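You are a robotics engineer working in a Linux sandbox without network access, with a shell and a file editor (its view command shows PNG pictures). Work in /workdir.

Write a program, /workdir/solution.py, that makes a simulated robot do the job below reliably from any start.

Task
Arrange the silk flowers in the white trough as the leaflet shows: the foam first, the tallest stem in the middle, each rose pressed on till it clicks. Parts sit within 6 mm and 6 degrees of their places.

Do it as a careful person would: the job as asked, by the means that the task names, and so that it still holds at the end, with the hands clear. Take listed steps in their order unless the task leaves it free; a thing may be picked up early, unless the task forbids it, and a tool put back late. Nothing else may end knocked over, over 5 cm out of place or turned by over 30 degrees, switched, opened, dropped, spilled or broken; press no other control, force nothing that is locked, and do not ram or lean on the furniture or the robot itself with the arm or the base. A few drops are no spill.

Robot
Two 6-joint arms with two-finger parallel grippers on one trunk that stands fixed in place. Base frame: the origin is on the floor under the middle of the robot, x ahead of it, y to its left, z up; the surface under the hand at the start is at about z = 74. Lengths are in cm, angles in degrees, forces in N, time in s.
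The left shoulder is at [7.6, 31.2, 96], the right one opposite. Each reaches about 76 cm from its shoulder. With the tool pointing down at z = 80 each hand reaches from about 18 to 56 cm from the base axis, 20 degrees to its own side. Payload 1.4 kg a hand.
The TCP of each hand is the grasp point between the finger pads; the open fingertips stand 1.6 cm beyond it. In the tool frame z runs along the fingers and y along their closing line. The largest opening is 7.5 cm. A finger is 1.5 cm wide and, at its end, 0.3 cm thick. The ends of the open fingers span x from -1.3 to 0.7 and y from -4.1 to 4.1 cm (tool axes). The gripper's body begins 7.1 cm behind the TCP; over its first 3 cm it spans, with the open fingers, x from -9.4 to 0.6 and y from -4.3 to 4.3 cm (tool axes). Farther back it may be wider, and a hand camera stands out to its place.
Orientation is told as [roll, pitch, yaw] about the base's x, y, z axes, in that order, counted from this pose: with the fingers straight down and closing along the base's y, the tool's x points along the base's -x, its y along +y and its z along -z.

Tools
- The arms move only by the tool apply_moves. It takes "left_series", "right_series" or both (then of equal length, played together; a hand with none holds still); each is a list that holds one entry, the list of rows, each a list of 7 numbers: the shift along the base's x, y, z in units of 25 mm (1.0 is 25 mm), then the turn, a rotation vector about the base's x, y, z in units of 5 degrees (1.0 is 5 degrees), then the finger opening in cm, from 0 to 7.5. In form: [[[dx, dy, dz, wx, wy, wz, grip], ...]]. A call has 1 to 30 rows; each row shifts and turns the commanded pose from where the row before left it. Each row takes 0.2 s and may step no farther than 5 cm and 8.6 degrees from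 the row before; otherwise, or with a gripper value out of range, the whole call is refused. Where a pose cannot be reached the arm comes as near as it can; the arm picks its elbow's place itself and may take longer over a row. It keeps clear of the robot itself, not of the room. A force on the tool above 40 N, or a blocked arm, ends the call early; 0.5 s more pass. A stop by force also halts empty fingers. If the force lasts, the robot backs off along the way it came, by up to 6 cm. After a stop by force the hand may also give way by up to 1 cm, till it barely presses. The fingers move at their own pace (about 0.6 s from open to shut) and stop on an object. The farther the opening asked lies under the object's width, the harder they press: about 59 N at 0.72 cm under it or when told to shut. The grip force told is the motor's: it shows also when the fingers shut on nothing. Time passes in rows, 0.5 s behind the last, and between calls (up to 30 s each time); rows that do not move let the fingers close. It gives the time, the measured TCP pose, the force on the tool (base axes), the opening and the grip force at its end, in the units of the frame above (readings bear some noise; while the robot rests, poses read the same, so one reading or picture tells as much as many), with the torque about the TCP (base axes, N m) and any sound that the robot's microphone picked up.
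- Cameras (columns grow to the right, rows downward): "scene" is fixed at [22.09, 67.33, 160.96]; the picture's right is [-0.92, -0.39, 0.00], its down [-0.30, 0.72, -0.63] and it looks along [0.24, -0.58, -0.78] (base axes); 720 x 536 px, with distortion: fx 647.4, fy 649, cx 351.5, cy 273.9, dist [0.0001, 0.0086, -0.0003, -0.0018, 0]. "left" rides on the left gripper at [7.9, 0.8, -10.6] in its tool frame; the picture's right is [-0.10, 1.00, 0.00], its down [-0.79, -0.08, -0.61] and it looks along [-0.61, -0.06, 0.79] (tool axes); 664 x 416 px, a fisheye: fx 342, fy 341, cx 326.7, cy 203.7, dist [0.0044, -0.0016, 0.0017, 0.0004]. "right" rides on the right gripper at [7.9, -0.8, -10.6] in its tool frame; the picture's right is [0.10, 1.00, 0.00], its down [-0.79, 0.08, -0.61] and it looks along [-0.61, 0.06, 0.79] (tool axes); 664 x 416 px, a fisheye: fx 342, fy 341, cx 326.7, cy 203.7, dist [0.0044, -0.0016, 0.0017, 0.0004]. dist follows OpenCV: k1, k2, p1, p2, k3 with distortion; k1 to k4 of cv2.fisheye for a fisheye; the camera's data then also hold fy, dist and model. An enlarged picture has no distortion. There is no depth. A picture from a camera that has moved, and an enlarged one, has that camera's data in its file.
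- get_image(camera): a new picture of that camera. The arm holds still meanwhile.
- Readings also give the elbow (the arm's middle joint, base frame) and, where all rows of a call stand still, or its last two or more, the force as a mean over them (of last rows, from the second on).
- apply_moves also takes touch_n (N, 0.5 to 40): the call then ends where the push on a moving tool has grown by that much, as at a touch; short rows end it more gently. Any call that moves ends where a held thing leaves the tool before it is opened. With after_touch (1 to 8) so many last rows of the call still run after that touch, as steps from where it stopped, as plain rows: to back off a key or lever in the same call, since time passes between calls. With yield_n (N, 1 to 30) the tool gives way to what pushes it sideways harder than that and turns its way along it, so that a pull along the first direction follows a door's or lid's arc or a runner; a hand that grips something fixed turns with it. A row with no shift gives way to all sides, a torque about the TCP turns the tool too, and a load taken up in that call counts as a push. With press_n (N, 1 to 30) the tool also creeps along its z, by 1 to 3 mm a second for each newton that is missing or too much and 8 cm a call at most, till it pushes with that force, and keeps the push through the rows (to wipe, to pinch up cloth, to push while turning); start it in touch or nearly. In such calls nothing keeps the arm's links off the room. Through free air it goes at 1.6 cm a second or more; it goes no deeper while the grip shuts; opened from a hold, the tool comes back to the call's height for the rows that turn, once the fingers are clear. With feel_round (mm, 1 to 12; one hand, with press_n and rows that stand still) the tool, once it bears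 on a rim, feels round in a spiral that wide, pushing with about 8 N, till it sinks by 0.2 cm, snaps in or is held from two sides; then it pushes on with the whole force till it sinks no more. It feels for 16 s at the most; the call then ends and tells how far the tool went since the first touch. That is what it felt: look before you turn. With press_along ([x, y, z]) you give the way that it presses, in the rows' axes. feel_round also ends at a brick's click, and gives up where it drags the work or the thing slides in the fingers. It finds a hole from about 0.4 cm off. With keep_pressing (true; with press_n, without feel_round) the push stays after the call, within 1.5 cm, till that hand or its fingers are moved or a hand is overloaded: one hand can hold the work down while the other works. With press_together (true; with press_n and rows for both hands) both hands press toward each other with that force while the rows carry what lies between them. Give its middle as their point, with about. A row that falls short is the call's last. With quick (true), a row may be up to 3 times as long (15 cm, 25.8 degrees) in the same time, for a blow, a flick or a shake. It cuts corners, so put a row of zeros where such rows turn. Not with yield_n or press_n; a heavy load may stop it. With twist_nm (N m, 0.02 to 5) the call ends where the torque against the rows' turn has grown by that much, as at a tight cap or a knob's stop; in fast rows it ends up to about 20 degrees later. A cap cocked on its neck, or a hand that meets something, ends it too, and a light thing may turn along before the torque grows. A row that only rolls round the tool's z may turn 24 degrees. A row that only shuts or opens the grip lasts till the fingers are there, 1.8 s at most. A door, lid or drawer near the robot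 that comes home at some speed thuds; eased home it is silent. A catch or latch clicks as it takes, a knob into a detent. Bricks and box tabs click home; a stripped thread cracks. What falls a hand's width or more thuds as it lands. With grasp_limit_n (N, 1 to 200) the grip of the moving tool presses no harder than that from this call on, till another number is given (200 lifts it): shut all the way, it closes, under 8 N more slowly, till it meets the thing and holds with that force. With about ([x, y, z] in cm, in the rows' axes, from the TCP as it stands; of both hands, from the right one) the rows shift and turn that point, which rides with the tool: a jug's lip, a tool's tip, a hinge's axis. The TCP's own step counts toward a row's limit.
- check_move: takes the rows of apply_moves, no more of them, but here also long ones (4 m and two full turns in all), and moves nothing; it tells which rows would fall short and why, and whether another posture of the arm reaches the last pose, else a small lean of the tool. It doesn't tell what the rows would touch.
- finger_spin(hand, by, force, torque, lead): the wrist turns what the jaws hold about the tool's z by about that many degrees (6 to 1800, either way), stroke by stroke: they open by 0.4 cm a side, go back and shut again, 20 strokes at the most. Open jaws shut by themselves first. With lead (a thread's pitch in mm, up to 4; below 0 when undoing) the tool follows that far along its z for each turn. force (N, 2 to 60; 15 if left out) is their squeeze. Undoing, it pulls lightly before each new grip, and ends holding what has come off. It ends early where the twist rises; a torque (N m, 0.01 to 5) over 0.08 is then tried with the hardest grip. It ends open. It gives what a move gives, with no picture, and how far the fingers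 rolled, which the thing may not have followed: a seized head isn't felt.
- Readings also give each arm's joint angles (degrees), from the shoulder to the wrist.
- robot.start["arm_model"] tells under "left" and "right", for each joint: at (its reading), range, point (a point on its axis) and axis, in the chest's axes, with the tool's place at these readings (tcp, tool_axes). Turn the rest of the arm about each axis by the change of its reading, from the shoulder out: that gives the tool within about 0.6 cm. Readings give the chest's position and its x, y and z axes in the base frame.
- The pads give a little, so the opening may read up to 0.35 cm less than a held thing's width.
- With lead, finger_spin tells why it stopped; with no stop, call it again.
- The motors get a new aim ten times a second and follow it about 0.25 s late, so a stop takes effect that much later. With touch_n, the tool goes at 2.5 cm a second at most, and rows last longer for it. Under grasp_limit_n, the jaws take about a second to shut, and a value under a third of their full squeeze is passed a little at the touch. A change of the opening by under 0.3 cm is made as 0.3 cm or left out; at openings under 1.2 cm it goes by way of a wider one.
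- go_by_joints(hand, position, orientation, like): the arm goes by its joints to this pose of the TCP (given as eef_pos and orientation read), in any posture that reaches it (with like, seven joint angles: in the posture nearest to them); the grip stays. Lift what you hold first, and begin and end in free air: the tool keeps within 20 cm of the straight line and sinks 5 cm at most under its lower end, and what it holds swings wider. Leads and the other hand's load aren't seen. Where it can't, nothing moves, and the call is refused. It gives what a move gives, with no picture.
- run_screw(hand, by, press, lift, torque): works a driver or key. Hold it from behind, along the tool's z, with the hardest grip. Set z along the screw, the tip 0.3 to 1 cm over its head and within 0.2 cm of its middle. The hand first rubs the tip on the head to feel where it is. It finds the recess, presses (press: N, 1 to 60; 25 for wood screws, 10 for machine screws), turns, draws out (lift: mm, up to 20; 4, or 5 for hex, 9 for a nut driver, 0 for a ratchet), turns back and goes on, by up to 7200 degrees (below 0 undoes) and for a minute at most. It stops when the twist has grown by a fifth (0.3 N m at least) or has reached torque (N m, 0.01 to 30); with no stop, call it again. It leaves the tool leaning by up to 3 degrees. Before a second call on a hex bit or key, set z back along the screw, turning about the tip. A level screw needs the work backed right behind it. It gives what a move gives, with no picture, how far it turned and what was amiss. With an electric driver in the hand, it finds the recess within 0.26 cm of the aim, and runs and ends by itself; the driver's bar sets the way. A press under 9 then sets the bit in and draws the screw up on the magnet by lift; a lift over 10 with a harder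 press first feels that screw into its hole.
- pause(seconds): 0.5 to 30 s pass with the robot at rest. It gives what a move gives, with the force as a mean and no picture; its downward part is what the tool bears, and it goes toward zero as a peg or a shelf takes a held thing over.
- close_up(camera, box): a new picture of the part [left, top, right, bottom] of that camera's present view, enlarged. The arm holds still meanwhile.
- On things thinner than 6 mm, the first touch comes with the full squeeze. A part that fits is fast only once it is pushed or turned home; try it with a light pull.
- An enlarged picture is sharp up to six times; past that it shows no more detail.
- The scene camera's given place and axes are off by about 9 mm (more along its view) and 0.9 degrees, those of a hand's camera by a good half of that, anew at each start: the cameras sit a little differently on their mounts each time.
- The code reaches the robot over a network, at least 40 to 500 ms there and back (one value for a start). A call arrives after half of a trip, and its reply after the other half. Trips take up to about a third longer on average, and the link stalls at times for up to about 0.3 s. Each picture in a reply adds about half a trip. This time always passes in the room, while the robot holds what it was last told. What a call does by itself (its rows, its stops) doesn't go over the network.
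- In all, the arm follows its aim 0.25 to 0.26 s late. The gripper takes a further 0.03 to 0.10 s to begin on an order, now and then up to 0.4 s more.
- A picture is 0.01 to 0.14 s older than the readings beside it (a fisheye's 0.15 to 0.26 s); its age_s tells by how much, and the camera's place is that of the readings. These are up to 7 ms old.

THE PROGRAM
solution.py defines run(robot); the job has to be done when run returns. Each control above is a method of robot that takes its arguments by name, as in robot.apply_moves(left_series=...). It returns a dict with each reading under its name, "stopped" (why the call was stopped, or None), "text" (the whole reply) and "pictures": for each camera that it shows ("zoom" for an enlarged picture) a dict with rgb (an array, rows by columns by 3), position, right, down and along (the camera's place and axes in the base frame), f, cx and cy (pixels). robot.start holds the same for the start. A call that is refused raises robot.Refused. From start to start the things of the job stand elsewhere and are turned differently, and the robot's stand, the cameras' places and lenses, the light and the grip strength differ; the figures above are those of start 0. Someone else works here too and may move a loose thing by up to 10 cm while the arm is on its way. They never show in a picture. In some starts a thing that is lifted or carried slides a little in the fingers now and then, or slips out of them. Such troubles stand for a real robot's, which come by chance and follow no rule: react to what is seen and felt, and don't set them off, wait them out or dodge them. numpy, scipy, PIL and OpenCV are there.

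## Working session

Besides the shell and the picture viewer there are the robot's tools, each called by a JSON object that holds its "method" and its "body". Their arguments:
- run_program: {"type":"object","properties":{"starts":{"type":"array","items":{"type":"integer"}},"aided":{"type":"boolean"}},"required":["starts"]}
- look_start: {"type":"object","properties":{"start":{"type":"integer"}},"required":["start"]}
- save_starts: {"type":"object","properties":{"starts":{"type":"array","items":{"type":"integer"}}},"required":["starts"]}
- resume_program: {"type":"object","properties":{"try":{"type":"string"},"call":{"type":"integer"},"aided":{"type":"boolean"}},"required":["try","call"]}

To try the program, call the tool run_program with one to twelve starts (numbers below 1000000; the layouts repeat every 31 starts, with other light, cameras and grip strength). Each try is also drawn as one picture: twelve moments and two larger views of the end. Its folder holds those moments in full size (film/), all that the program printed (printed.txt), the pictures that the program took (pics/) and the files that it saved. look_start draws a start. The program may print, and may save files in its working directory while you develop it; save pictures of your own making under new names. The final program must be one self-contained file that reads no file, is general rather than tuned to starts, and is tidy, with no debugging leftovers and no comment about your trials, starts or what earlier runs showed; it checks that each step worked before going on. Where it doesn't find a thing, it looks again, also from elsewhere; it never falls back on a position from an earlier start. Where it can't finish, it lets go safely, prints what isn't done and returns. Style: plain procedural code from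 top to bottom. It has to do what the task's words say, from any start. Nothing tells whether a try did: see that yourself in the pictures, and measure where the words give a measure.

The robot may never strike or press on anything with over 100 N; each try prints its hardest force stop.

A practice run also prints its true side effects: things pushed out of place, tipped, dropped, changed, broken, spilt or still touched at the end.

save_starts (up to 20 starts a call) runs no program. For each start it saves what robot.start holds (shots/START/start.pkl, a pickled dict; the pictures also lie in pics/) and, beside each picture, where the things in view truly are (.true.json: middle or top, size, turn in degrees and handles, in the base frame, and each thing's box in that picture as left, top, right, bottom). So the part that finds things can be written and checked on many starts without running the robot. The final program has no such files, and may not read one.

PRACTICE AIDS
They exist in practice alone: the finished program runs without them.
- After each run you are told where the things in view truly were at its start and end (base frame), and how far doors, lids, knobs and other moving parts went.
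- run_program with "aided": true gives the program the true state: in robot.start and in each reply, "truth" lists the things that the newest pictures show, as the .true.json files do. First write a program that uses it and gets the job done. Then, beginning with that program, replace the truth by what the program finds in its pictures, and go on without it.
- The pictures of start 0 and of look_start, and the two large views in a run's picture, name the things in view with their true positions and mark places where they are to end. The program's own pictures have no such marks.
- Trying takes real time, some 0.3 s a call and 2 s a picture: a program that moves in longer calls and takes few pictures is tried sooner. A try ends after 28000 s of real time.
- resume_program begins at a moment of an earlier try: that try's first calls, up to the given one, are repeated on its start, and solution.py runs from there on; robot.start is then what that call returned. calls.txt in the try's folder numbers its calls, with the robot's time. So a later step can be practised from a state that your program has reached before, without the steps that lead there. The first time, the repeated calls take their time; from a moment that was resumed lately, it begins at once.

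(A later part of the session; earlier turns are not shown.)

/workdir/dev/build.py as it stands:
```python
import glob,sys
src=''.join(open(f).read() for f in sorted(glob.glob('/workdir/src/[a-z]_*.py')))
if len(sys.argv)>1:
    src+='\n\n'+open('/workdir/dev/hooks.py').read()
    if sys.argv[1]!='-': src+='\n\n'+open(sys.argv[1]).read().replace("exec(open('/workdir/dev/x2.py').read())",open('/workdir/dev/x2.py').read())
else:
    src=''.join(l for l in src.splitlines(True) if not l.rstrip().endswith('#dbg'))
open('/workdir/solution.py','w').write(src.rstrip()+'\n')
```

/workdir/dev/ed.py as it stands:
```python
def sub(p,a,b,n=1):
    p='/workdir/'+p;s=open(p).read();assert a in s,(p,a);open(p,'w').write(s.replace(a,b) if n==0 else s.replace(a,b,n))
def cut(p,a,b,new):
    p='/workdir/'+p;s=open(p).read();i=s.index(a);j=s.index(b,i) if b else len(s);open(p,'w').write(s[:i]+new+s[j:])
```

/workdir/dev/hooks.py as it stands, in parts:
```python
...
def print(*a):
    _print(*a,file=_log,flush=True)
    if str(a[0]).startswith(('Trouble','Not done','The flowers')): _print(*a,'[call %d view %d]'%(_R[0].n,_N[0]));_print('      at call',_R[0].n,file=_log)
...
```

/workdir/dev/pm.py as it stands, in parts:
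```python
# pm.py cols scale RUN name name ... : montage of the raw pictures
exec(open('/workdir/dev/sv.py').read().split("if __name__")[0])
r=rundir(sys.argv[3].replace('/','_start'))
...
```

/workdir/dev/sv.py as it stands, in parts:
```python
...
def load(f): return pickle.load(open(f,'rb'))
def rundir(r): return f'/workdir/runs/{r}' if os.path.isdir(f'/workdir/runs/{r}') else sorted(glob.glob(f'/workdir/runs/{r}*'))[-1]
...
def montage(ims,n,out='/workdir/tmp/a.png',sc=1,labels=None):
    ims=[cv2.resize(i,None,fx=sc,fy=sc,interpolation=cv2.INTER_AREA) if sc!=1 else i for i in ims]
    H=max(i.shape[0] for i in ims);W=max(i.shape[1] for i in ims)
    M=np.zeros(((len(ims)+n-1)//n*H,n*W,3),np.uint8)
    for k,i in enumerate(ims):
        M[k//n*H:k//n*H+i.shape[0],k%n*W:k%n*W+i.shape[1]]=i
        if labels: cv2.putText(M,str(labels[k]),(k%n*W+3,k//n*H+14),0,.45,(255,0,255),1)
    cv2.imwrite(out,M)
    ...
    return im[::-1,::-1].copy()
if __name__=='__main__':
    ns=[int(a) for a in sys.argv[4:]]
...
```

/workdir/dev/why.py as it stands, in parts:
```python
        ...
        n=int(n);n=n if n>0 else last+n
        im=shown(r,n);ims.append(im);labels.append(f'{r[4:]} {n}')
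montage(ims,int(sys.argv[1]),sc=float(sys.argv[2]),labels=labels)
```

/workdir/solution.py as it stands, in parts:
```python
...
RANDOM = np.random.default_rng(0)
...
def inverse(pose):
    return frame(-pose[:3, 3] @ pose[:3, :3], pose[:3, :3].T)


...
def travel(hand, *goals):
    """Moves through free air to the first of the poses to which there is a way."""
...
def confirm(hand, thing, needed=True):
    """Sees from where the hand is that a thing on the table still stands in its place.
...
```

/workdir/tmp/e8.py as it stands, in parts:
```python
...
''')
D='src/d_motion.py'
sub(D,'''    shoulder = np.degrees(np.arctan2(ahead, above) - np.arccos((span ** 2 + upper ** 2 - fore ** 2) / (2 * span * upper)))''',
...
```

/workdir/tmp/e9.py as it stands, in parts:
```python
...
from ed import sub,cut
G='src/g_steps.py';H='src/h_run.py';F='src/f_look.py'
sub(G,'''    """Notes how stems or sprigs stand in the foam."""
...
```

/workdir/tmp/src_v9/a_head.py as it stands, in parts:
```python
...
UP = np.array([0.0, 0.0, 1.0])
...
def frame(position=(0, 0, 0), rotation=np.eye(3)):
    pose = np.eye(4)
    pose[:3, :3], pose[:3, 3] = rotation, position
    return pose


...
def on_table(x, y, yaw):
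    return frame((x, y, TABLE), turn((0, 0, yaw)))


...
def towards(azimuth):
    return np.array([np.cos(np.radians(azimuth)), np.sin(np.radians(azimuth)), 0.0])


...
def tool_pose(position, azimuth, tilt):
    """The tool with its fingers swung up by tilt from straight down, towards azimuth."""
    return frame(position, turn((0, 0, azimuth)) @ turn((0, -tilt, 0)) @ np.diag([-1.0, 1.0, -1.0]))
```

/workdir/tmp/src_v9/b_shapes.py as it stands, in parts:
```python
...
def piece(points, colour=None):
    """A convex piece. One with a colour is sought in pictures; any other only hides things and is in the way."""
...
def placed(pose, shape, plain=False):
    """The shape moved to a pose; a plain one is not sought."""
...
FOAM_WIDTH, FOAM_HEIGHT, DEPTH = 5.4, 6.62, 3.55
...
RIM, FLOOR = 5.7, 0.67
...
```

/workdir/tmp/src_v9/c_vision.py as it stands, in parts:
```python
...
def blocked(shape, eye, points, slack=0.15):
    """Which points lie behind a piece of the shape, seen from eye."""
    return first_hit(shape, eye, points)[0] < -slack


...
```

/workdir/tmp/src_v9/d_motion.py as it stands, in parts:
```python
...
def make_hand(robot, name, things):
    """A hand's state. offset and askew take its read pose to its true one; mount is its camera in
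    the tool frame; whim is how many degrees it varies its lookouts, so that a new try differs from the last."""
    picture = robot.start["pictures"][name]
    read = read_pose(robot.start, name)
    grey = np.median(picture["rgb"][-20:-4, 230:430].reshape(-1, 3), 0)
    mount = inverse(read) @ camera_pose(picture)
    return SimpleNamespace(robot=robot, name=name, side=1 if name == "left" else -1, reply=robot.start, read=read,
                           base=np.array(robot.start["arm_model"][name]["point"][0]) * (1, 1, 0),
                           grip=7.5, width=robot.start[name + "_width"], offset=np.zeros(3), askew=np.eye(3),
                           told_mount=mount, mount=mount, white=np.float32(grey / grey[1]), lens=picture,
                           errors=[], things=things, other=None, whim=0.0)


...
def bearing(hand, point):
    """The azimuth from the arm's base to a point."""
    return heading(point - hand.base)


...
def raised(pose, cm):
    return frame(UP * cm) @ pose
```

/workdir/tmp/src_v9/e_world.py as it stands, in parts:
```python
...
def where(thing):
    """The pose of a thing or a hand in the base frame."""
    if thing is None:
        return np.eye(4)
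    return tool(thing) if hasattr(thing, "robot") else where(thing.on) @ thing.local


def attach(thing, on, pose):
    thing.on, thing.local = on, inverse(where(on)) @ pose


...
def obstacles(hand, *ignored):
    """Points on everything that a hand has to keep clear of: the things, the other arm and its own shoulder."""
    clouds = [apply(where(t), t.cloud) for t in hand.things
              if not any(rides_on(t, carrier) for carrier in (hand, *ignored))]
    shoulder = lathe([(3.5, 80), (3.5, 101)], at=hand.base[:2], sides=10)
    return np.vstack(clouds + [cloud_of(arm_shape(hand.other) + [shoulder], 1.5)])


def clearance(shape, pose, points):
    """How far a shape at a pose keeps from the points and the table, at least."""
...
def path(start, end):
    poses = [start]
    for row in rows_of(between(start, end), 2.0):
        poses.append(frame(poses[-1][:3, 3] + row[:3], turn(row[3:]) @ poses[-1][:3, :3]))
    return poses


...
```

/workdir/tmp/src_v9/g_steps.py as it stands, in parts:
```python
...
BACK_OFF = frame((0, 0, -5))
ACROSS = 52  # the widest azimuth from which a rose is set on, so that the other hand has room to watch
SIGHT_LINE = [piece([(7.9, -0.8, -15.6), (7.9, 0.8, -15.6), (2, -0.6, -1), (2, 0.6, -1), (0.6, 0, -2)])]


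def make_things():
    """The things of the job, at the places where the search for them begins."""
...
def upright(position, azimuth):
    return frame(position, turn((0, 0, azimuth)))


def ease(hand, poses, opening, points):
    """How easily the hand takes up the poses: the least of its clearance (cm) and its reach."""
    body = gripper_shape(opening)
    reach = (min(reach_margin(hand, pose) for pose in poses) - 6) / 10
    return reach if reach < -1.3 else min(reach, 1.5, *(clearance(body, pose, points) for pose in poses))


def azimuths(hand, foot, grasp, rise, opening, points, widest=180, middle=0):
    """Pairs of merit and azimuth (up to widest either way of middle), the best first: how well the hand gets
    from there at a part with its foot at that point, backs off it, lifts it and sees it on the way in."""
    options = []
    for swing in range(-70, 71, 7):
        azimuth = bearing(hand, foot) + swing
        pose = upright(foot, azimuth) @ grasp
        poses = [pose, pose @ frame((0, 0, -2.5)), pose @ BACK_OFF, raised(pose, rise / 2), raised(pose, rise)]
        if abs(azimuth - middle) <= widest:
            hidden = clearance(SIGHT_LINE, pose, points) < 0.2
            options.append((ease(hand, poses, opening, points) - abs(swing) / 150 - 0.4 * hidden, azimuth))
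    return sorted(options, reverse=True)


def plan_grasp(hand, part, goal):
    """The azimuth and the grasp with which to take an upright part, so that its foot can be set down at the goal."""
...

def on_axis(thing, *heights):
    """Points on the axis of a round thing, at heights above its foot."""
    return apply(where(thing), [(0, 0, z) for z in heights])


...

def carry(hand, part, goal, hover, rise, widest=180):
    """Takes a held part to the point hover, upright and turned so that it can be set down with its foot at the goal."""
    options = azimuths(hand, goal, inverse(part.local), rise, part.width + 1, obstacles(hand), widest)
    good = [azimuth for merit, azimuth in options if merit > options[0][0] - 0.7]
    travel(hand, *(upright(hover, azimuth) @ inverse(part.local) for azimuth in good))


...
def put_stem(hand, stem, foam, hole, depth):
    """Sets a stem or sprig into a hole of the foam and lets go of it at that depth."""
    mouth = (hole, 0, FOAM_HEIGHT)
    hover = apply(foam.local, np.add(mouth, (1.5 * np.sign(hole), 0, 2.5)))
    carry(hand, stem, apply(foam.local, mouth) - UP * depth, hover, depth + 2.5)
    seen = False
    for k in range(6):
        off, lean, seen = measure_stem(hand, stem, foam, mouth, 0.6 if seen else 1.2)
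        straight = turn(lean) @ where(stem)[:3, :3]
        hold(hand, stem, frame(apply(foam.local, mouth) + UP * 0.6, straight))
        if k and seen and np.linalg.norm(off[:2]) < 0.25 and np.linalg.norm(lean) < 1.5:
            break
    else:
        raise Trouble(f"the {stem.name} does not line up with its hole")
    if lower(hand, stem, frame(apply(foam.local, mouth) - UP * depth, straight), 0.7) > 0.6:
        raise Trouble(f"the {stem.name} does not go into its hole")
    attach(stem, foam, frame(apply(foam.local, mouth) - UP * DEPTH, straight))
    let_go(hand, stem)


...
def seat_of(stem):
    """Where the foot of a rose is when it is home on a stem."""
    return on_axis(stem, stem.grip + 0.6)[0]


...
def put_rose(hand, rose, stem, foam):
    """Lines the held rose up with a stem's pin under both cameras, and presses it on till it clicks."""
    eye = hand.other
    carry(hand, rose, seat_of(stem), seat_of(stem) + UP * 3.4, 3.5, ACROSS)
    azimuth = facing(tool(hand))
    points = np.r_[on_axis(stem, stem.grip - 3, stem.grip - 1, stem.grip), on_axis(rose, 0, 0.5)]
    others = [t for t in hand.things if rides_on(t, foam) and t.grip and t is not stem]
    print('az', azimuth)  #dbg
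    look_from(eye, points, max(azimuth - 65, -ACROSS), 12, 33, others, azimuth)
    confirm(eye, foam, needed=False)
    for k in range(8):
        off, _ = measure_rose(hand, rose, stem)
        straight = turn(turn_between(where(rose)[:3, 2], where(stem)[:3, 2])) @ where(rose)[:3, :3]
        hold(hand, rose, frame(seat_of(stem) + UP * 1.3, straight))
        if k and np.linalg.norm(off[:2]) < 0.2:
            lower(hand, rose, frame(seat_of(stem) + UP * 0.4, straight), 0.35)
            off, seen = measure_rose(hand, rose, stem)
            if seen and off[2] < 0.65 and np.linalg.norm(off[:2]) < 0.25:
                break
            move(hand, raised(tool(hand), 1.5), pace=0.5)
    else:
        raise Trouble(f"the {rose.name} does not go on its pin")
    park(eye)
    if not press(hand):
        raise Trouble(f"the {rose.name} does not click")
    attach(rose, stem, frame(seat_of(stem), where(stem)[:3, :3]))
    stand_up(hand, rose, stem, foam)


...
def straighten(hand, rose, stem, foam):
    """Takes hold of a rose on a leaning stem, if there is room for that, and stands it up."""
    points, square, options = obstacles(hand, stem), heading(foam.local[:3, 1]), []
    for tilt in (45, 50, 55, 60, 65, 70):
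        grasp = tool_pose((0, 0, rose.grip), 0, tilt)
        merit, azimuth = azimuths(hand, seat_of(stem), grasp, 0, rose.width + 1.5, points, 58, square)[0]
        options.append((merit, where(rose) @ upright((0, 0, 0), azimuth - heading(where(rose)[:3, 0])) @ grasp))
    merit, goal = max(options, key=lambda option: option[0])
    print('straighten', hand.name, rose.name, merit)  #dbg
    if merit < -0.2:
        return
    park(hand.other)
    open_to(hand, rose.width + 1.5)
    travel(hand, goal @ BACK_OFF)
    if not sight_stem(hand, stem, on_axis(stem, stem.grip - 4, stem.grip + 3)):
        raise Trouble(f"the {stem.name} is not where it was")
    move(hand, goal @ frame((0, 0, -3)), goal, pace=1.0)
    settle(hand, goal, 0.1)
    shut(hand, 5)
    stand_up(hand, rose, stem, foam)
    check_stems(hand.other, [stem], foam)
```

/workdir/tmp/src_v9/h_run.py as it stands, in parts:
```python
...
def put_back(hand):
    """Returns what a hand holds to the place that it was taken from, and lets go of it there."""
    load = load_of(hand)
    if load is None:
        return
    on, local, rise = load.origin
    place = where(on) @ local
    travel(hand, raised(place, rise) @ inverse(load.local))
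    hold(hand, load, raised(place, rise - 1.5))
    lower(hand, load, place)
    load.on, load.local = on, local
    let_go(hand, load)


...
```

View /workdir/tmp/a.png

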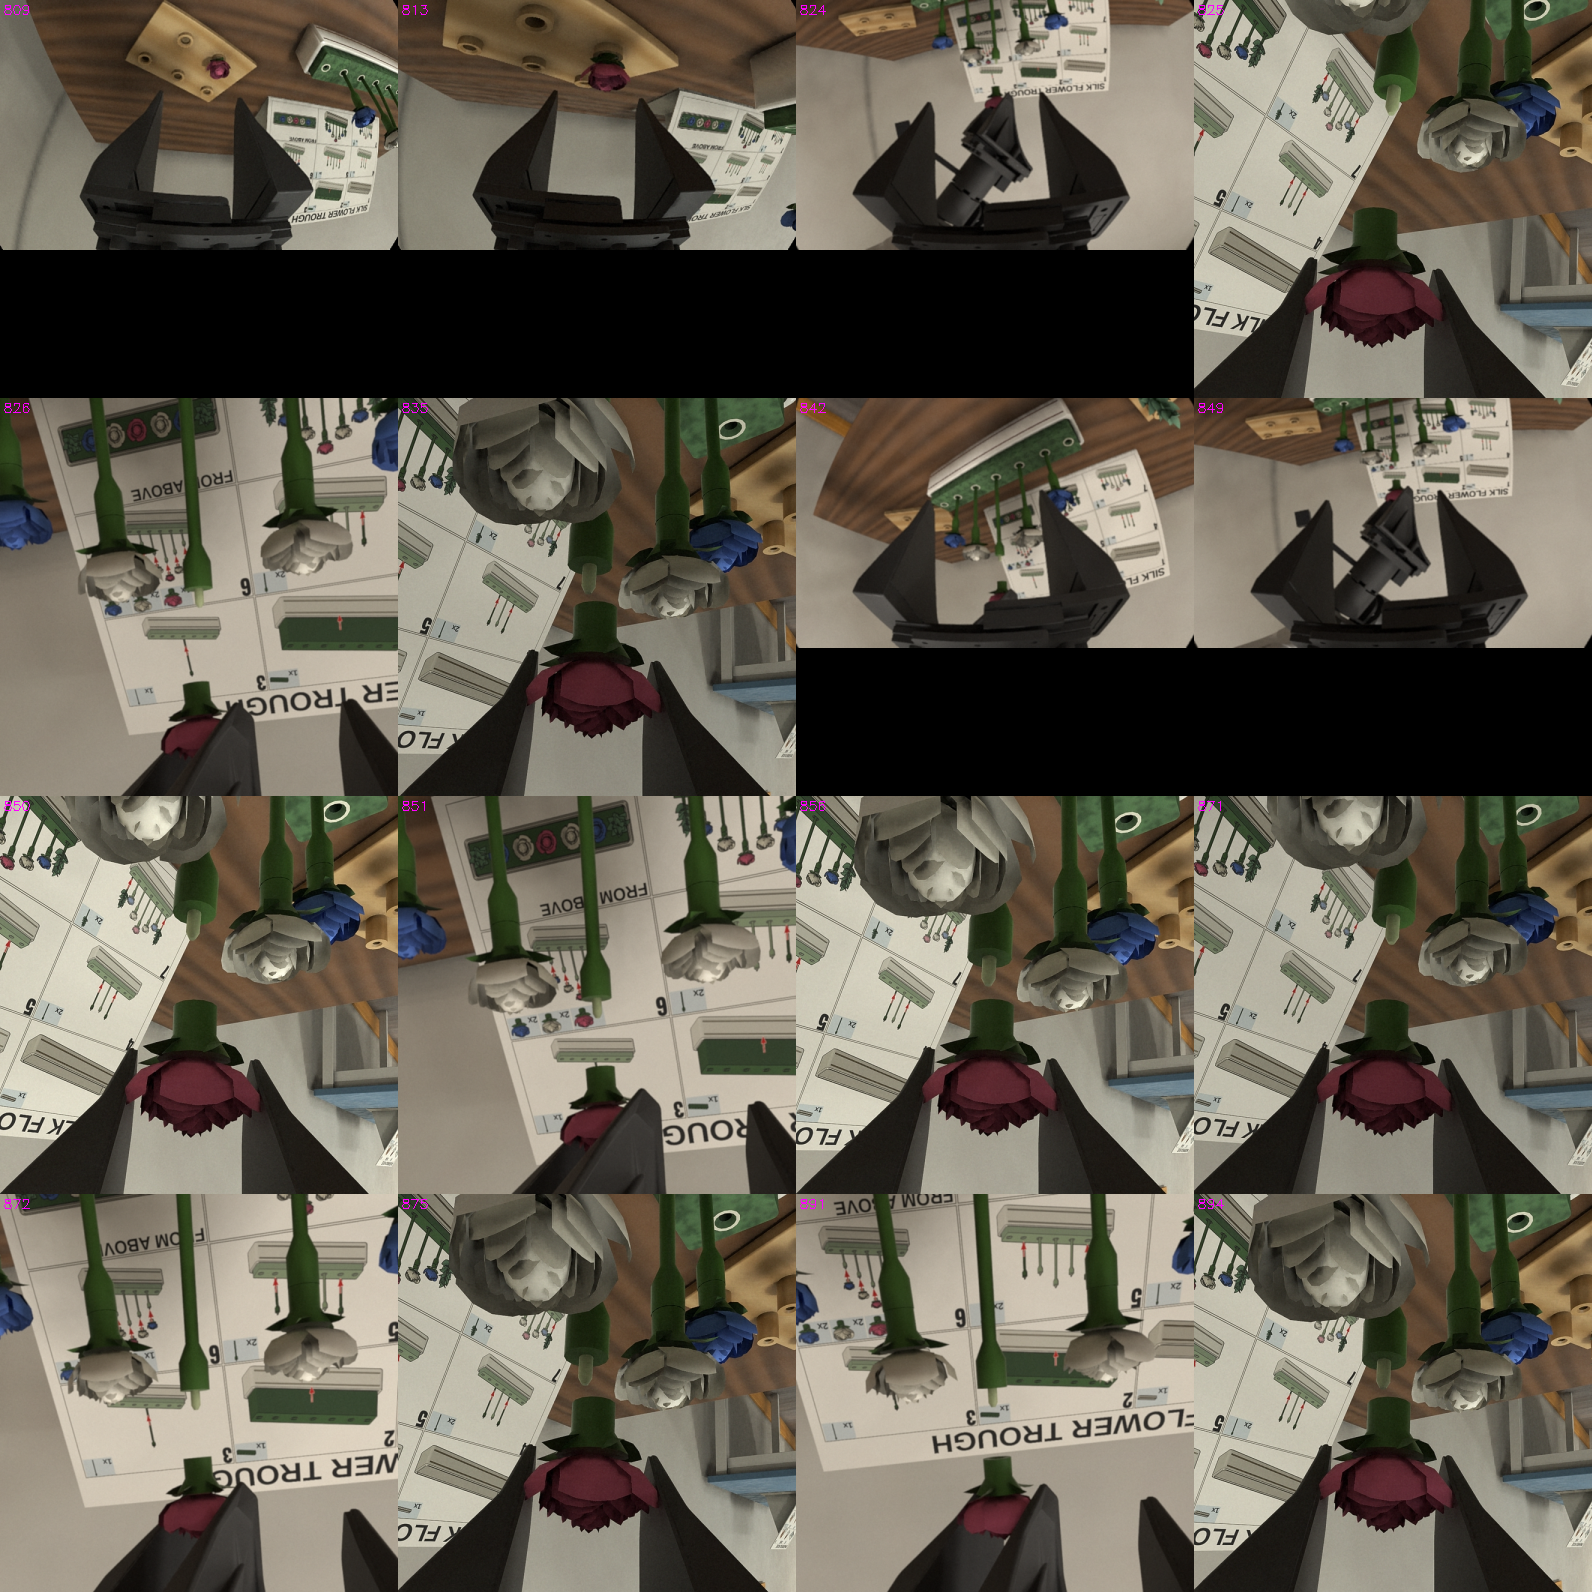

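```bash
cd /workdir; for s in 208 211 214 215; do echo $s; ls runs/073_start$s/pics | grep -E 'left.png|right.png' | sed 's/.png//;s/_left/L/;s/_right/R/' | tr '\n' ' '; echo; done; sed -n 1,295p src/c_vision.py | grep -n "^def " 
```

```text
208
000L 000R 011L 017R 020R 024L 027L 033R 039L 044L 1073L 1077L 111L 1127L 1131L 183L 243L 304L 349R 399L 462R 466R 477L 538R 542R 553L 615L 628L 637L 642L 652L 658R 662R 673L 752R 757R 771L 838R 842R 852L 
211
000L 000R 006L 009L 015R 019R 022L 028R 034L 039L 1030L 1034L 1083R 1145L 1149L 114L 171L 247L 304L 357R 413L 471R 475R 485L 560R 564R 576L 656R 660R 671L 748R 752R 764L 832R 836R 846L 
214
000L 000R 006L 009L 015R 019L 023L 029R 035L 040L 052R 059R 140L 204L 274L 336L 402L 466R 470R 482L 540R 544R 556L 621R 625R 637L 699R 703R 715L 788R 792R 804L 885L 889L 945L 949L 
215
000L 000R 006L 009L 015R 019L 022L 028R 034L 039L 045L 048L 054R 060L 065L 1002L 1006L 1053L 1057L 145L 215L 269L 330L 389L 452R 457R 466L 533R 537R 548L 624R 628R 639L 721R 726R 737L 815R 819R 833L 
3:def project(view, points):
20:def in_picture(view, pixels, margin=1):
25:def sample(image, pixels):
29:def likeness(rgb, colour):
58:def first_hit(shape, eye, points):
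75:def blocked(shape, eye, points, slack=0.15):
80:def outline(shape, eye, pitch):
102:def open_outline(view, shape):
123:def colour_steps(rgb, colour, width):
131:def find_edges(view, shape, span):
156:def quality_of(edges):
164:def fit(views, shape, pose, slack, spans=(24, 16, 10, 6, 5, 5), pivot=(0, 0, 0)):
186:def sweep(views, shape, pose, slack, count):
214:def best_fit(views, shape, pose, slack, enough=0.85, pivot=(0, 0, 0), tries=5):
232:def probes(shape, eye):
252:def search(view, shape, guess, reach, swing, lean=3.0):
```

```bash
cd /workdir; ls runs/073_start208/pics | grep png | awk -F_ '$1+0>=304 && $1+0<=375' | tr '\n' ' '; echo; ls runs/073_start211/pics | grep png | awk -F_ '$1+0>=304 && $1+0<=385' | tr '\n' ' '; echo;  ls runs/073_start211/pics | grep png | awk -F_ '$1+0>=1034 && $1+0<=1110' | tr '\n' ' '
```

```text
304_left.png 308_zoom.png 320_zoom.png 324_zoom.png 330_zoom.png 333_zoom.png 349_right.png 357_zoom.png 360_zoom.png 370_zoom.png 373_zoom.png 
304_left.png 308_zoom.png 319_zoom.png 322_zoom.png 333_zoom.png 336_zoom.png 357_right.png 365_zoom.png 369_zoom.png 379_zoom.png 382_zoom.png 
1034_left.png 1044_zoom.png 1047_zoom.png 1057_zoom.png 1060_zoom.png 1083_right.png 1090_zoom.png 1093_zoom.png 1103_zoom.png 1106_zoom.png 
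```

```bash
cd /workdir; cat > dev/pm2.py <<'E'
# pm2.py cols size RUN:n,n ... : montage of the raw pictures, upside down, all at one height
exec(open('/workdir/dev/sv.py').read().split("if __name__")[0])
ims=[];labels=[];S=int(sys.argv[2])
for a in sys.argv[3:]:
    r,ns=a.split(':');d=rundir(r.replace('/','_start'))
    for n in ns.split(','):
        im=cv2.imread(glob.glob(f'{d}/pics/{int(n):03d}_*.png')[0])[::-1,::-1]
        s=S/max(im.shape[:2]);ims.append(cv2.resize(im,None,fx=s,fy=s,interpolation=cv2.INTER_AREA));labels.append(f'{r[4:]} {n}')
montage(ims,int(sys.argv[1]),labels=labels)
E
python3 dev/pm2.py 4 380 073/208:330,333,357,360 073/211:333,336,365,369,1057,1060,1090,1093
```

```text
(no output)
```

View /workdir/tmp/a.png

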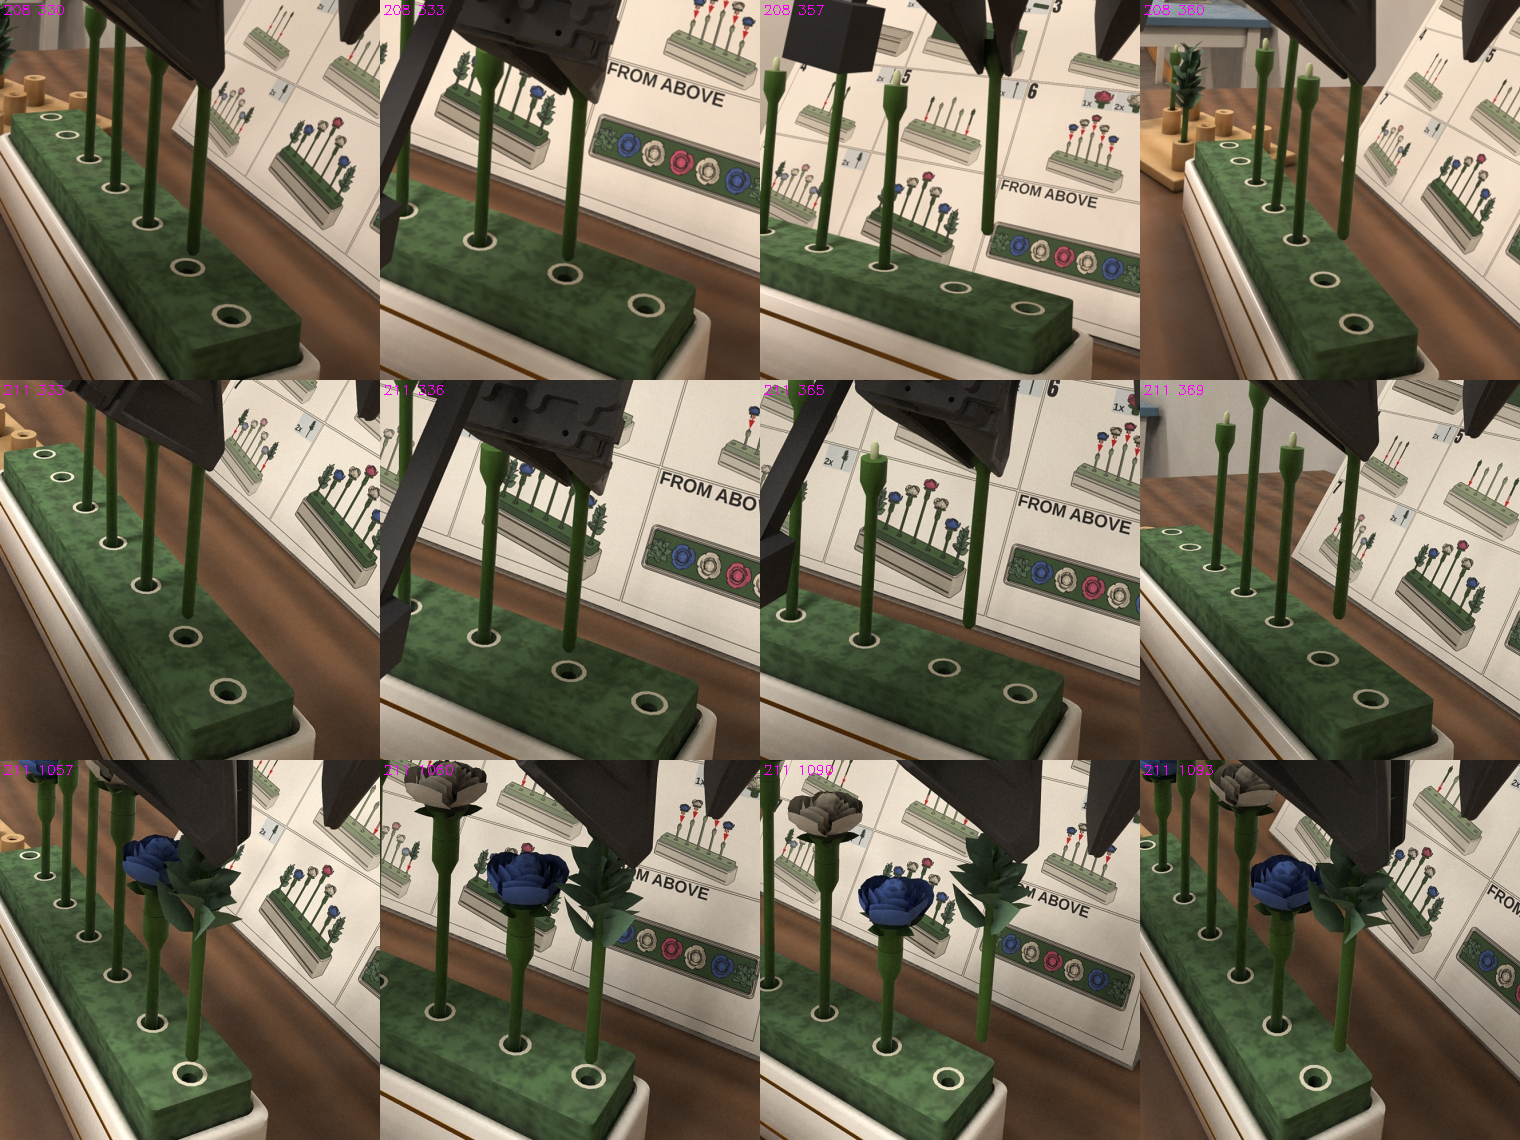

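```bash
cd /workdir; cat dev/plans.py; sed -n 56,80p src/c_vision.py; cat dev/ed.py
```

```text
import sys;sys.path.insert(0,'/workdir/dev');exec(open('/workdir/dev/sv.py').read().split("if __name__")[0])
import json
if len(sys.argv)>1: exec(sys.argv[1])
class Rb: pass
out=[]
for s in sorted(int(d) for d in os.listdir('/workdir/shots') if int(d) in (0,2,5,12,20)):
    rb=Rb();rb.start=load(f'/workdir/shots/{s}/start.pkl');T={}
    for f in glob.glob(f'/workdir/shots/{s}/pics/*.true.json'):
        for t in json.load(open(f))['things']: T[t['name']]=t
    trough,foam,ss,rs,stems,roses=make_things();things=[trough,foam,ss,rs,*stems,*roses]
    for t,n in ((trough,'white trough'),(ss,'stem stand'),(rs,'flower head stand')):
        c=T[n]['centre'];t.local=on_table(c[0],c[1],T[n]['yaw'])
    for t,d in ((ss,(-0.5,0)),(rs,(0,0))): pass
    foam.local=raised(trough.local,FLOOR)
    L,R=make_hand(rb,'left',things),make_hand(rb,'right',things);L.other,R.other=R,L
    for h in (L,R):
        h.read=tool_pose(h.base+(26,0,106),0,35);h.reply=dict(h.reply);h.reply[h.name+'_elbow']=h.base+(0,0,120)
    for r,c in zip(roses,(0,3,2,4,1)): r.local=frame((*CUPS[c],SEAT))
    holes=(0,4.6,-4.6,9.2,-9.2,13.2,-13.2);row=[]
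    for k in (0,1,2,3,4,7,8,9,10,11,5,6):
        if k<7:
            h,p=L,stems[k];depth=DEPTH-.15 if k<5 else 1.6;goal=apply(foam.local,(holes[k],0,FOAM_HEIGHT-depth));rise,wide=depth+2.5,180
        else:
            h,p=R,roses[k-7];st=stems[(3,4,1,2,0)[k-7]];goal=seat_of(st);rise,wide=3.5,ACROSS
        az,g=plan_grasp(h,p,goal);pts=obstacles(h,p);a=upright(where(p)[:3,3],az)@g
        az2=azimuths(h,goal,g,rise,p.width+1,pts,wide)[0][1];b=upright(goal,az2)@g
        row.append((np.degrees(np.arccos(-g[2,2])),az-outward(h,a[:3,3]),min(reach_margin(h,q) for q in (a,raised(a,4.8),a@BACK_OFF)),clearance(gripper_shape(p.width+2),a,pts),
                    az2-outward(h,goal),min(reach_margin(h,q) for q in (b,raised(b,rise))),clearance(gripper_shape(p.width+1),b,pts)))
        if k<7: attach(p,foam,foam.local@frame((holes[k],0,FOAM_HEIGHT-DEPTH)))
        else: attach(p,st,frame(goal))
    out.append(row)
A=np.array(out);print(A.shape)
np.set_printoptions(precision=1)
for j,n in enumerate('tall m+ m- s+ s- b+ b- w+ w- pink sp+ sp-'.split()):
    print(f'{n:5s} tilt',np.percentile(A[:,j,0],[0,50,100]),'here: |sw|',np.percentile(abs(A[:,j,1]),[50,100]).round(),'reach',np.percentile(A[:,j,2],[0,50]).round(),'clear',np.percentile(A[:,j,3],[0,50]),' there: sw',np.percentile(A[:,j,4],[0,50,100]).round(),'reach',np.percentile(A[:,j,5],[0,50]).round(),'clear',np.percentile(A[:,j,6],[0,50]))


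def first_hit(shape, eye, points):
    """On the line from eye through each point: how far (cm) beyond the point a piece is first met, and its index."""
    distance, sights = np.linalg.norm(points - eye, axis=1), unit(points - eye)
    depth, which = np.full(len(points), np.inf), np.full(len(points), -1)
    for k, p in enumerate(shape):
        middle = p.points.mean(0)
        spread = np.sum((p.points - middle) ** 2, 1).max()
        near = np.flatnonzero(np.sum((middle - eye) ** 2) - (sights @ (middle - eye)) ** 2 < spread)
        if len(near):
            gap, rate = -(p.planes[:, :3] @ eye + p.planes[:, 3]), sights[near] @ p.planes[:, :3].T
            t = gap / np.where(np.abs(rate) < 1e-12, 1e-12, rate)
            enter = np.where(rate < 0, t, 0).max(1)
            hit = (enter > 0) & (enter < np.minimum(np.where(rate >= 0, t, np.inf).min(1), depth[near]))
            depth[near[hit]], which[near[hit]] = enter[hit], k
    return depth - distance, which


def blocked(shape, eye, points, slack=0.15):
    """Which points lie behind a piece of the shape, seen from eye."""
    return first_hit(shape, eye, points)[0] < -slack


def outline(shape, eye, pitch):
def sub(p,a,b,n=1):
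    p='/workdir/'+p;s=open(p).read();assert a in s,(p,a);open(p,'w').write(s.replace(a,b) if n==0 else s.replace(a,b,n))
def cut(p,a,b,new):
    p='/workdir/'+p;s=open(p).read();i=s.index(a);j=s.index(b,i) if b else len(s);open(p,'w').write(s[:i]+new+s[j:])
```

```bash
cd /workdir; cat > dev/rosesight.py <<'E'
import sys;sys.path.insert(0,'/workdir/dev');exec(open('/workdir/dev/sv.py').read().split("if __name__")[0])
class Rb: pass
rb=Rb();rb.start=load('/workdir/shots/0/start.pkl')
for yaw in (-110,-100,-90,-80,-70):
    trough,foam,ss,rs,stems,roses=make_things();things=[trough,foam,ss,rs,*stems,*roses]
    trough.local=on_table(49.7,4.1,yaw);foam.local=raised(trough.local,FLOOR)
    L,R=make_hand(rb,'left',things),make_hand(rb,'right',things);L.other,R.other=R,L
    for h in (L,R):
        h.read=tool_pose(h.base+(26,0,106),0,35);h.reply=dict(h.reply);h.reply[h.name+'_elbow']=h.base+(0,0,120)
    for k,x in enumerate((0,4.6,-4.6,9.2,-9.2)): attach(stems[k],foam,foam.local@frame((x,0,FOAM_HEIGHT-DEPTH)))
    for p,k in zip(roses,(3,4,1,2,0)):
        st=stems[k];goal=seat_of(st);az,g=plan_grasp(R,p,goal);pts=obstacles(R,p)
        others=[q for t in things if t is not st and t is not p for q in placed(where(t),t.shape)]
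        row=[]
        for m,a in azimuths(R,goal,g,3.5,p.width+1,pts,ACROSS):
            pose=raised(upright(goal,a),1.3)@g;eye=(pose@R.mount)[:3,3]
            side=np.cross(UP,towards(a))*.6
            P=np.vstack([on_axis(st,*(st.grip+np.linspace(-4,.6,8)))+s*side for s in (-1,1)])
            row.append(f'{a:.0f}:{m:.2f}/{blocked(others,eye,P).mean():.1f}')
        if k in (1,2,0): print(yaw,p.name[:5],'tilt %.0f'%np.degrees(np.arccos(-g[2,2])),' '.join(row[:7]))
        attach(p,st,frame(goal))
E
python3 dev/rosesight.py
```

```text
-110 white tilt 45 35:1.47/0.0 42:1.45/0.2 49:1.41/0.3 28:1.10/0.0 21:0.70/0.0 -7:0.67/0.0 0:0.65/0.0
-110 white tilt 45 47:0.77/0.0 40:0.70/0.0 33:0.43/0.0 26:0.12/0.0 19:-0.23/0.0 12:-0.57/0.0 5:-1.71/0.0
-110 pink  tilt 45 38:1.50/0.1 45:1.45/0.2 31:1.45/0.0 52:1.41/0.4 24:1.29/0.0 17:0.98/0.0 10:0.74/0.0
-100 white tilt 45 49:1.41/0.1 42:1.26/0.0 35:0.98/0.0 7:0.75/0.0 -0:0.71/0.0 14:0.67/0.0 21:0.65/0.0
-100 white tilt 45 48:0.58/0.0 41:0.39/0.0 34:0.07/0.0 13:-0.21/0.0 27:-0.29/0.0 20:-0.39/0.0 6:-1.16/0.0
-100 pink  tilt 45 38:1.50/0.0 45:1.45/0.0 52:1.41/0.2 31:1.19/0.0 17:0.89/0.0 24:0.85/0.0 10:0.67/0.0
-90 white tilt 40 48:1.10/0.0 13:0.79/0.0 20:0.77/0.0 41:0.76/0.0 6:0.73/0.0 27:0.65/0.0 34:0.63/0.0
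-90 white tilt 55 -0:0.61/0.0 7:0.43/0.0 14:0.19/0.0 21:-0.10/0.0 -7:-0.32/0.0 28:-0.37/0.0 49:-0.38/0.0
-90 pink  tilt 45 52:1.41/0.0 45:1.37/0.0 38:1.20/0.0 31:1.01/0.0 24:0.77/0.0 10:0.74/0.0 17:0.73/0.0
-80 white tilt 40 27:0.87/0.0 20:0.83/0.0 34:0.78/0.0 13:0.74/0.0 41:0.66/0.0 48:0.55/0.0 6:0.50/0.0
-80 white tilt 50 7:0.67/0.0 14:0.55/0.0 21:0.33/0.0 0:0.19/0.0 28:0.10/0.0 35:-0.17/0.0 42:-0.37/0.0
-80 pink  tilt 45 52:1.26/0.0 45:1.06/0.0 38:0.91/0.0 24:0.88/0.0 31:0.79/0.0 10:0.71/0.0 17:0.62/0.0
-70 white tilt 40 33:0.93/0.0 26:0.87/0.0 40:0.81/0.0 19:0.71/0.0 47:0.59/0.0 12:0.44/0.0 5:0.16/0.0
-70 white tilt 45 14:0.72/0.0 21:0.66/0.0 28:0.47/0.0 7:0.33/0.0 35:0.27/0.0 42:0.02/0.0 49:-0.27/0.0
-70 pink  tilt 45 38:0.94/0.0 45:0.92/0.0 24:0.83/0.0 52:0.80/0.0 17:0.76/0.0 31:0.73/0.0 10:0.64/0.0
```

```bash
cd /workdir; python3 - <<'E'
s=open('dev/rosesight.py').read()
s=s.replace("row.append(f'{a:.0f}:{m:.2f}/{blocked(others,eye,P).mean():.1f}')","row.append(f'{a:.0f}:{m:.2f}/{blocked(others,eye,P).mean():.1f}/{clearance(V,upright(goal,a)@g,pts):.1f}')")
s=s.replace("class Rb","V=[piece([(7.9,-.8,-10.6),(7.9,.8,-10.6),(5.2,-.6,2.6),(5.2,.6,2.6),(3,0,.8)])]\nclass Rb")
s=s.replace("        st=stems[k];goal","        if k==0 and len(sys.argv)>1:\n            for q,d in ((stems[2 if 0 else 1],(-.4,.4,0)),(stems[0],(.3,-.3,0))): attach(q,foam,frame(d)@where(q))\n        st=stems[k];goal")
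open('dev/rosesight.py','w').write(s)
E
python3 dev/rosesight.py; echo; python3 dev/rosesight.py 1 | grep pink
```

```text
-110 white tilt 45 35:1.47/0.0/0.3 42:1.45/0.2/-0.3 49:1.41/0.3/-0.4 28:1.10/0.0/0.7 21:0.70/0.0/0.9 -7:0.67/0.0/0.9 0:0.65/0.0/1.0
-110 white tilt 45 47:0.77/0.0/0.7 40:0.70/0.0/0.9 33:0.43/0.0/0.9 26:0.12/0.0/0.9 19:-0.23/0.0/0.9 12:-0.57/0.0/1.0 5:-1.71/0.0/1.0
-110 pink  tilt 45 38:1.50/0.1/0.0 45:1.45/0.2/-0.3 31:1.45/0.0/0.5 52:1.41/0.4/-0.4 24:1.29/0.0/0.9 17:0.98/0.0/1.0 10:0.74/0.0/1.0
-100 white tilt 45 49:1.41/0.1/-0.0 42:1.26/0.0/0.5 35:0.98/0.0/0.8 7:0.75/0.0/0.9 -0:0.71/0.0/0.9 14:0.67/0.0/1.0 21:0.65/0.0/1.0
-100 white tilt 45 48:0.58/0.0/0.9 41:0.39/0.0/0.9 34:0.07/0.0/0.9 13:-0.21/0.0/1.0 27:-0.29/0.0/0.9 20:-0.39/0.0/1.0 6:-1.16/0.0/0.9
-100 pink  tilt 45 38:1.50/0.0/0.7 45:1.45/0.0/0.2 52:1.41/0.2/-0.3 31:1.19/0.0/1.0 17:0.89/0.0/1.0 24:0.85/0.0/1.0 10:0.67/0.0/1.0
-90 white tilt 40 48:1.10/0.0/0.6 13:0.79/0.0/1.2 20:0.77/0.0/1.2 41:0.76/0.0/1.0 6:0.73/0.0/1.2 27:0.65/0.0/1.2 34:0.63/0.0/1.2
-90 white tilt 55 -0:0.61/0.0/0.4 7:0.43/0.0/0.4 14:0.19/0.0/0.4 21:-0.10/0.0/0.4 -7:-0.32/0.0/0.4 28:-0.37/0.0/0.4 49:-0.38/0.0/0.4
-90 pink  tilt 45 52:1.41/0.0/0.4 45:1.37/0.0/0.8 38:1.20/0.0/1.0 31:1.01/0.0/1.0 24:0.77/0.0/1.0 10:0.74/0.0/0.9 17:0.73/0.0/0.9
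-80 white tilt 40 27:0.87/0.0/1.2 20:0.83/0.0/1.2 34:0.78/0.0/1.2 13:0.74/0.0/1.2 41:0.66/0.0/1.2 48:0.55/0.0/1.2 6:0.50/0.0/1.2
-80 white tilt 50 7:0.67/0.0/0.7 14:0.55/0.0/0.7 21:0.33/0.0/0.7 0:0.19/0.0/0.7 28:0.10/0.0/0.7 35:-0.17/0.0/0.7 42:-0.37/0.0/0.7
-80 pink  tilt 45 52:1.26/0.0/1.0 45:1.06/0.0/1.0 38:0.91/0.0/1.0 24:0.88/0.0/0.9 31:0.79/0.0/1.0 10:0.71/0.0/0.9 17:0.62/0.0/0.9
-70 white tilt 40 33:0.93/0.0/1.2 26:0.87/0.0/1.2 40:0.81/0.0/1.2 19:0.71/0.0/1.2 47:0.59/0.0/1.2 12:0.44/0.0/1.2 5:0.16/0.0/1.2
-70 white tilt 45 14:0.72/0.0/0.9 21:0.66/0.0/0.9 28:0.47/0.0/0.9 7:0.33/0.0/0.9 35:0.27/0.0/0.9 42:0.02/0.0/1.0 49:-0.27/0.0/1.0
-70 pink  tilt 45 38:0.94/0.0/1.0 45:0.92/0.0/1.0 24:0.83/0.0/0.9 52:0.80/0.0/1.0 17:0.76/0.0/0.9 31:0.73/0.0/0.9 10:0.64/0.0/0.9

-110 pink  tilt 45 38:1.50/0.4/-0.5 45:1.45/0.6/-0.4 31:1.45/0.3/-0.3 52:1.41/0.6/-0.4 24:1.17/0.1/0.1 17:0.82/0.0/0.4 10:0.71/0.0/0.8
-100 pink  tilt 45 38:1.46/0.3/-0.2 45:1.45/0.3/-0.5 52:1.41/0.6/-0.3 31:1.21/0.0/0.2 24:1.00/0.0/0.6 17:0.82/0.0/0.9 10:0.69/0.0/1.0
-90 pink  tilt 45 45:1.45/0.2/-0.0 52:1.41/0.3/-0.4 38:1.26/0.0/0.3 31:0.95/0.0/0.7 24:0.92/0.0/1.0 17:0.89/0.0/0.9 10:0.71/0.0/0.9
-80 pink  tilt 45 52:1.28/0.1/0.1 31:1.10/0.0/1.0 45:1.04/0.0/0.4 38:1.01/0.0/0.8 24:0.81/0.0/0.9 17:0.78/0.0/0.9 10:0.56/0.0/0.9
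-70 pink  tilt 45 45:1.07/0.0/0.9 52:1.07/0.0/0.6 38:0.91/0.0/1.0 31:0.88/0.0/0.9 24:0.72/0.0/0.9 17:0.58/0.0/0.9 10:0.36/0.0/0.9
```

```bash
cd /workdir; python3 - <<'E'
import sys;sys.path.insert(0,'dev')
from ed import *
g='src/g_steps.py'
sub(g,'''SIGHT_LINE = [piece([(7.9, -0.8, -15.6), (7.9, 0.8, -15.6), (2, -0.6, -1), (2, 0.6, -1), (0.6, 0, -2)])]
''','''
# What a hand's camera looks through, in the tool frame: on the way in to a part, and at the stem under a held rose.
SIGHT_AHEAD = [piece([(7.9, -0.8, -15.6), (7.9, 0.8, -15.6), (2, -0.6, -1), (2, 0.6, -1), (0.6, 0, -2)])]
SIGHT_BELOW = [piece([(7.9, -0.8, -10.6), (7.9, 0.8, -10.6), (5.2, -0.6, 2.6), (5.2, 0.6, 2.6), (3, 0, 0.8)])]
''')
cut(g,'def azimuths(','def on_axis(','''def azimuths(hand, foot, grasp, rise, opening, points, sight=SIGHT_AHEAD, widest=180, middle=0):
    """Pairs of merit and azimuth (up to widest either way of middle), the best first: how well the hand gets
    from there at a part with its foot at that point, backs off it, lifts it and keeps its sight free."""
    options = []
    for swing in range(-70, 71, 7):
        azimuth = bearing(hand, foot) + swing
        pose = upright(foot, azimuth) @ grasp
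        poses = [pose, pose @ frame((0, 0, -2.5)), pose @ BACK_OFF, raised(pose, rise / 2), raised(pose, rise)]
        if abs(azimuth - middle) <= widest:
            hidden = clearance(sight, pose, points) < 0.2
            cost = abs(swing) / 150 + 0.4 * hidden + RANDOM.uniform(0, hand.whim / 40)
            options.append((ease(hand, poses, opening, points) - cost, azimuth))
    return sorted(options, reverse=True)


def azimuths_to_set(hand, part, goal, grasp, points):
    """The same for setting a part down with its foot at the goal."""
    if "rose" in part.name:
        return azimuths(hand, goal, grasp, 3.5, part.width + 1, points, SIGHT_AHEAD + SIGHT_BELOW, ACROSS)
    return azimuths(hand, goal, grasp, 6.0, part.width + 1, points)


def plan_grasp(hand, part, goal):
    """The azimuth and the grasp with which to take an upright part, so that its foot can be set down at the goal."""
    points, options = obstacles(hand, part), []
    for k, tilt in enumerate((40, 45, 50, 35, 55) if "rose" in part.name else (35, 40, 30, 45, 50, 55)):
        grasp = tool_pose((0, 0, part.grip), 0, tilt)
        here, azimuth = azimuths(hand, where(part)[:3, 3], grasp, 4.5, part.width + 2, points)[0]
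        there, _ = azimuths_to_set(hand, part, goal, grasp, points)[0]
        options.append((min(here, there) + 0.1 * (here + there) - 0.05 * k, azimuth, grasp))
    return max(options, key=lambda option: option[0])[1:]


''')
sub(g,'def carry(hand, part, goal, hover, rise, widest=180):','def carry(hand, part, goal, hover):')
sub(g,'options = azimuths(hand, goal, inverse(part.local), rise, part.width + 1, obstacles(hand), widest)','options = azimuths_to_set(hand, part, goal, inverse(part.local), obstacles(hand))')
sub(g,'UP * depth, hover, depth + 2.5)','UP * depth, hover)')
sub(g,'seat_of(stem) + UP * 3.4, 3.5, ACROSS)','seat_of(stem) + UP * 3.4)')
sub(g,'rose.width + 1.5, points, 58, square)[0]','rose.width + 1.5, points, widest=58, middle=square)[0]')
sub('src/d_motion.py','whim is how many degrees it varies its lookouts, so that a new try differs from the last."""','whim is how much it varies its lookouts and approaches, so that a new try differs."""')
sub('src/h_run.py','''    place = where(on) @ local
    travel(hand, raised(place, rise) @ inverse(load.local))
''','''    travel(hand, raised(where(on) @ local, rise) @ inverse(load.local))
    if on is not None:
        confirm(hand, on, needed=False)
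    place = where(on) @ local
''')
E
python3 dev/build.py; awk 'length>120' solution.py; python3 -c "import solution"; cat dev/x2.py; cat dev/x11.py; cat dev/x12.py | head -30; grep -n SIGHT_LINE -r src dev | head
```

```text
_run=run;_attempt=attempt;_plan=plan;_K=[0];_S=[None]
def plan(L,R,*made): _S[0]=made;return _plan(L,R,*made)
def attempt(hands,step,*a):
    if len(hands)>1: checkpoint(str(_K[0]),hands[0],_S[0]);print('== step',step.__name__,[getattr(x,'name',x) for x in a if not isinstance(x,list)]);_K[0]+=1
    return _attempt(hands,step,*a)
def run(robot): _run(Counted(robot))
def resume(robot,run,k,stop=99):
    L,R,made=restore(run,str(k),robot);_K[0]=k
    for step in plan(L,R,*made)[k:stop]:
        if not attempt((L,R),*step[1:]): break
exec(open('/workdir/dev/x2.py').read())
# first grasp of each sprig is called a miss
_shut=shut;_M=[0]
def shut(hand,force):
    _shut(hand,force);_M[0]+=1
    if _M[0]%2: hand.width=0.0
def run(robot): resume(robot,'055_start68',13)
exec(open('/workdir/dev/x2.py').read())
_follow=follow
def follow(hand,route,goal):
    a=tool(hand);j=hand.reply[hand.name+'_joint angles']
    try: _follow(hand,route,goal)
    finally: print('   follow',hand.name,a[:3,3],j,'->',goal[:3,3],'legs',[l.round(1) for l in route],'at',tool(hand)[:3,3],hand.reply[hand.name+'_joint angles'])
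_attempt2=attempt
def attempt(hands,step,*a):
    if _K[0]>6: return False
    return _attempt2(hands,step,*a)
```

```bash
cd /workdir; python3 dev/build.py dev/x2.py
```

```text
(no output)
```

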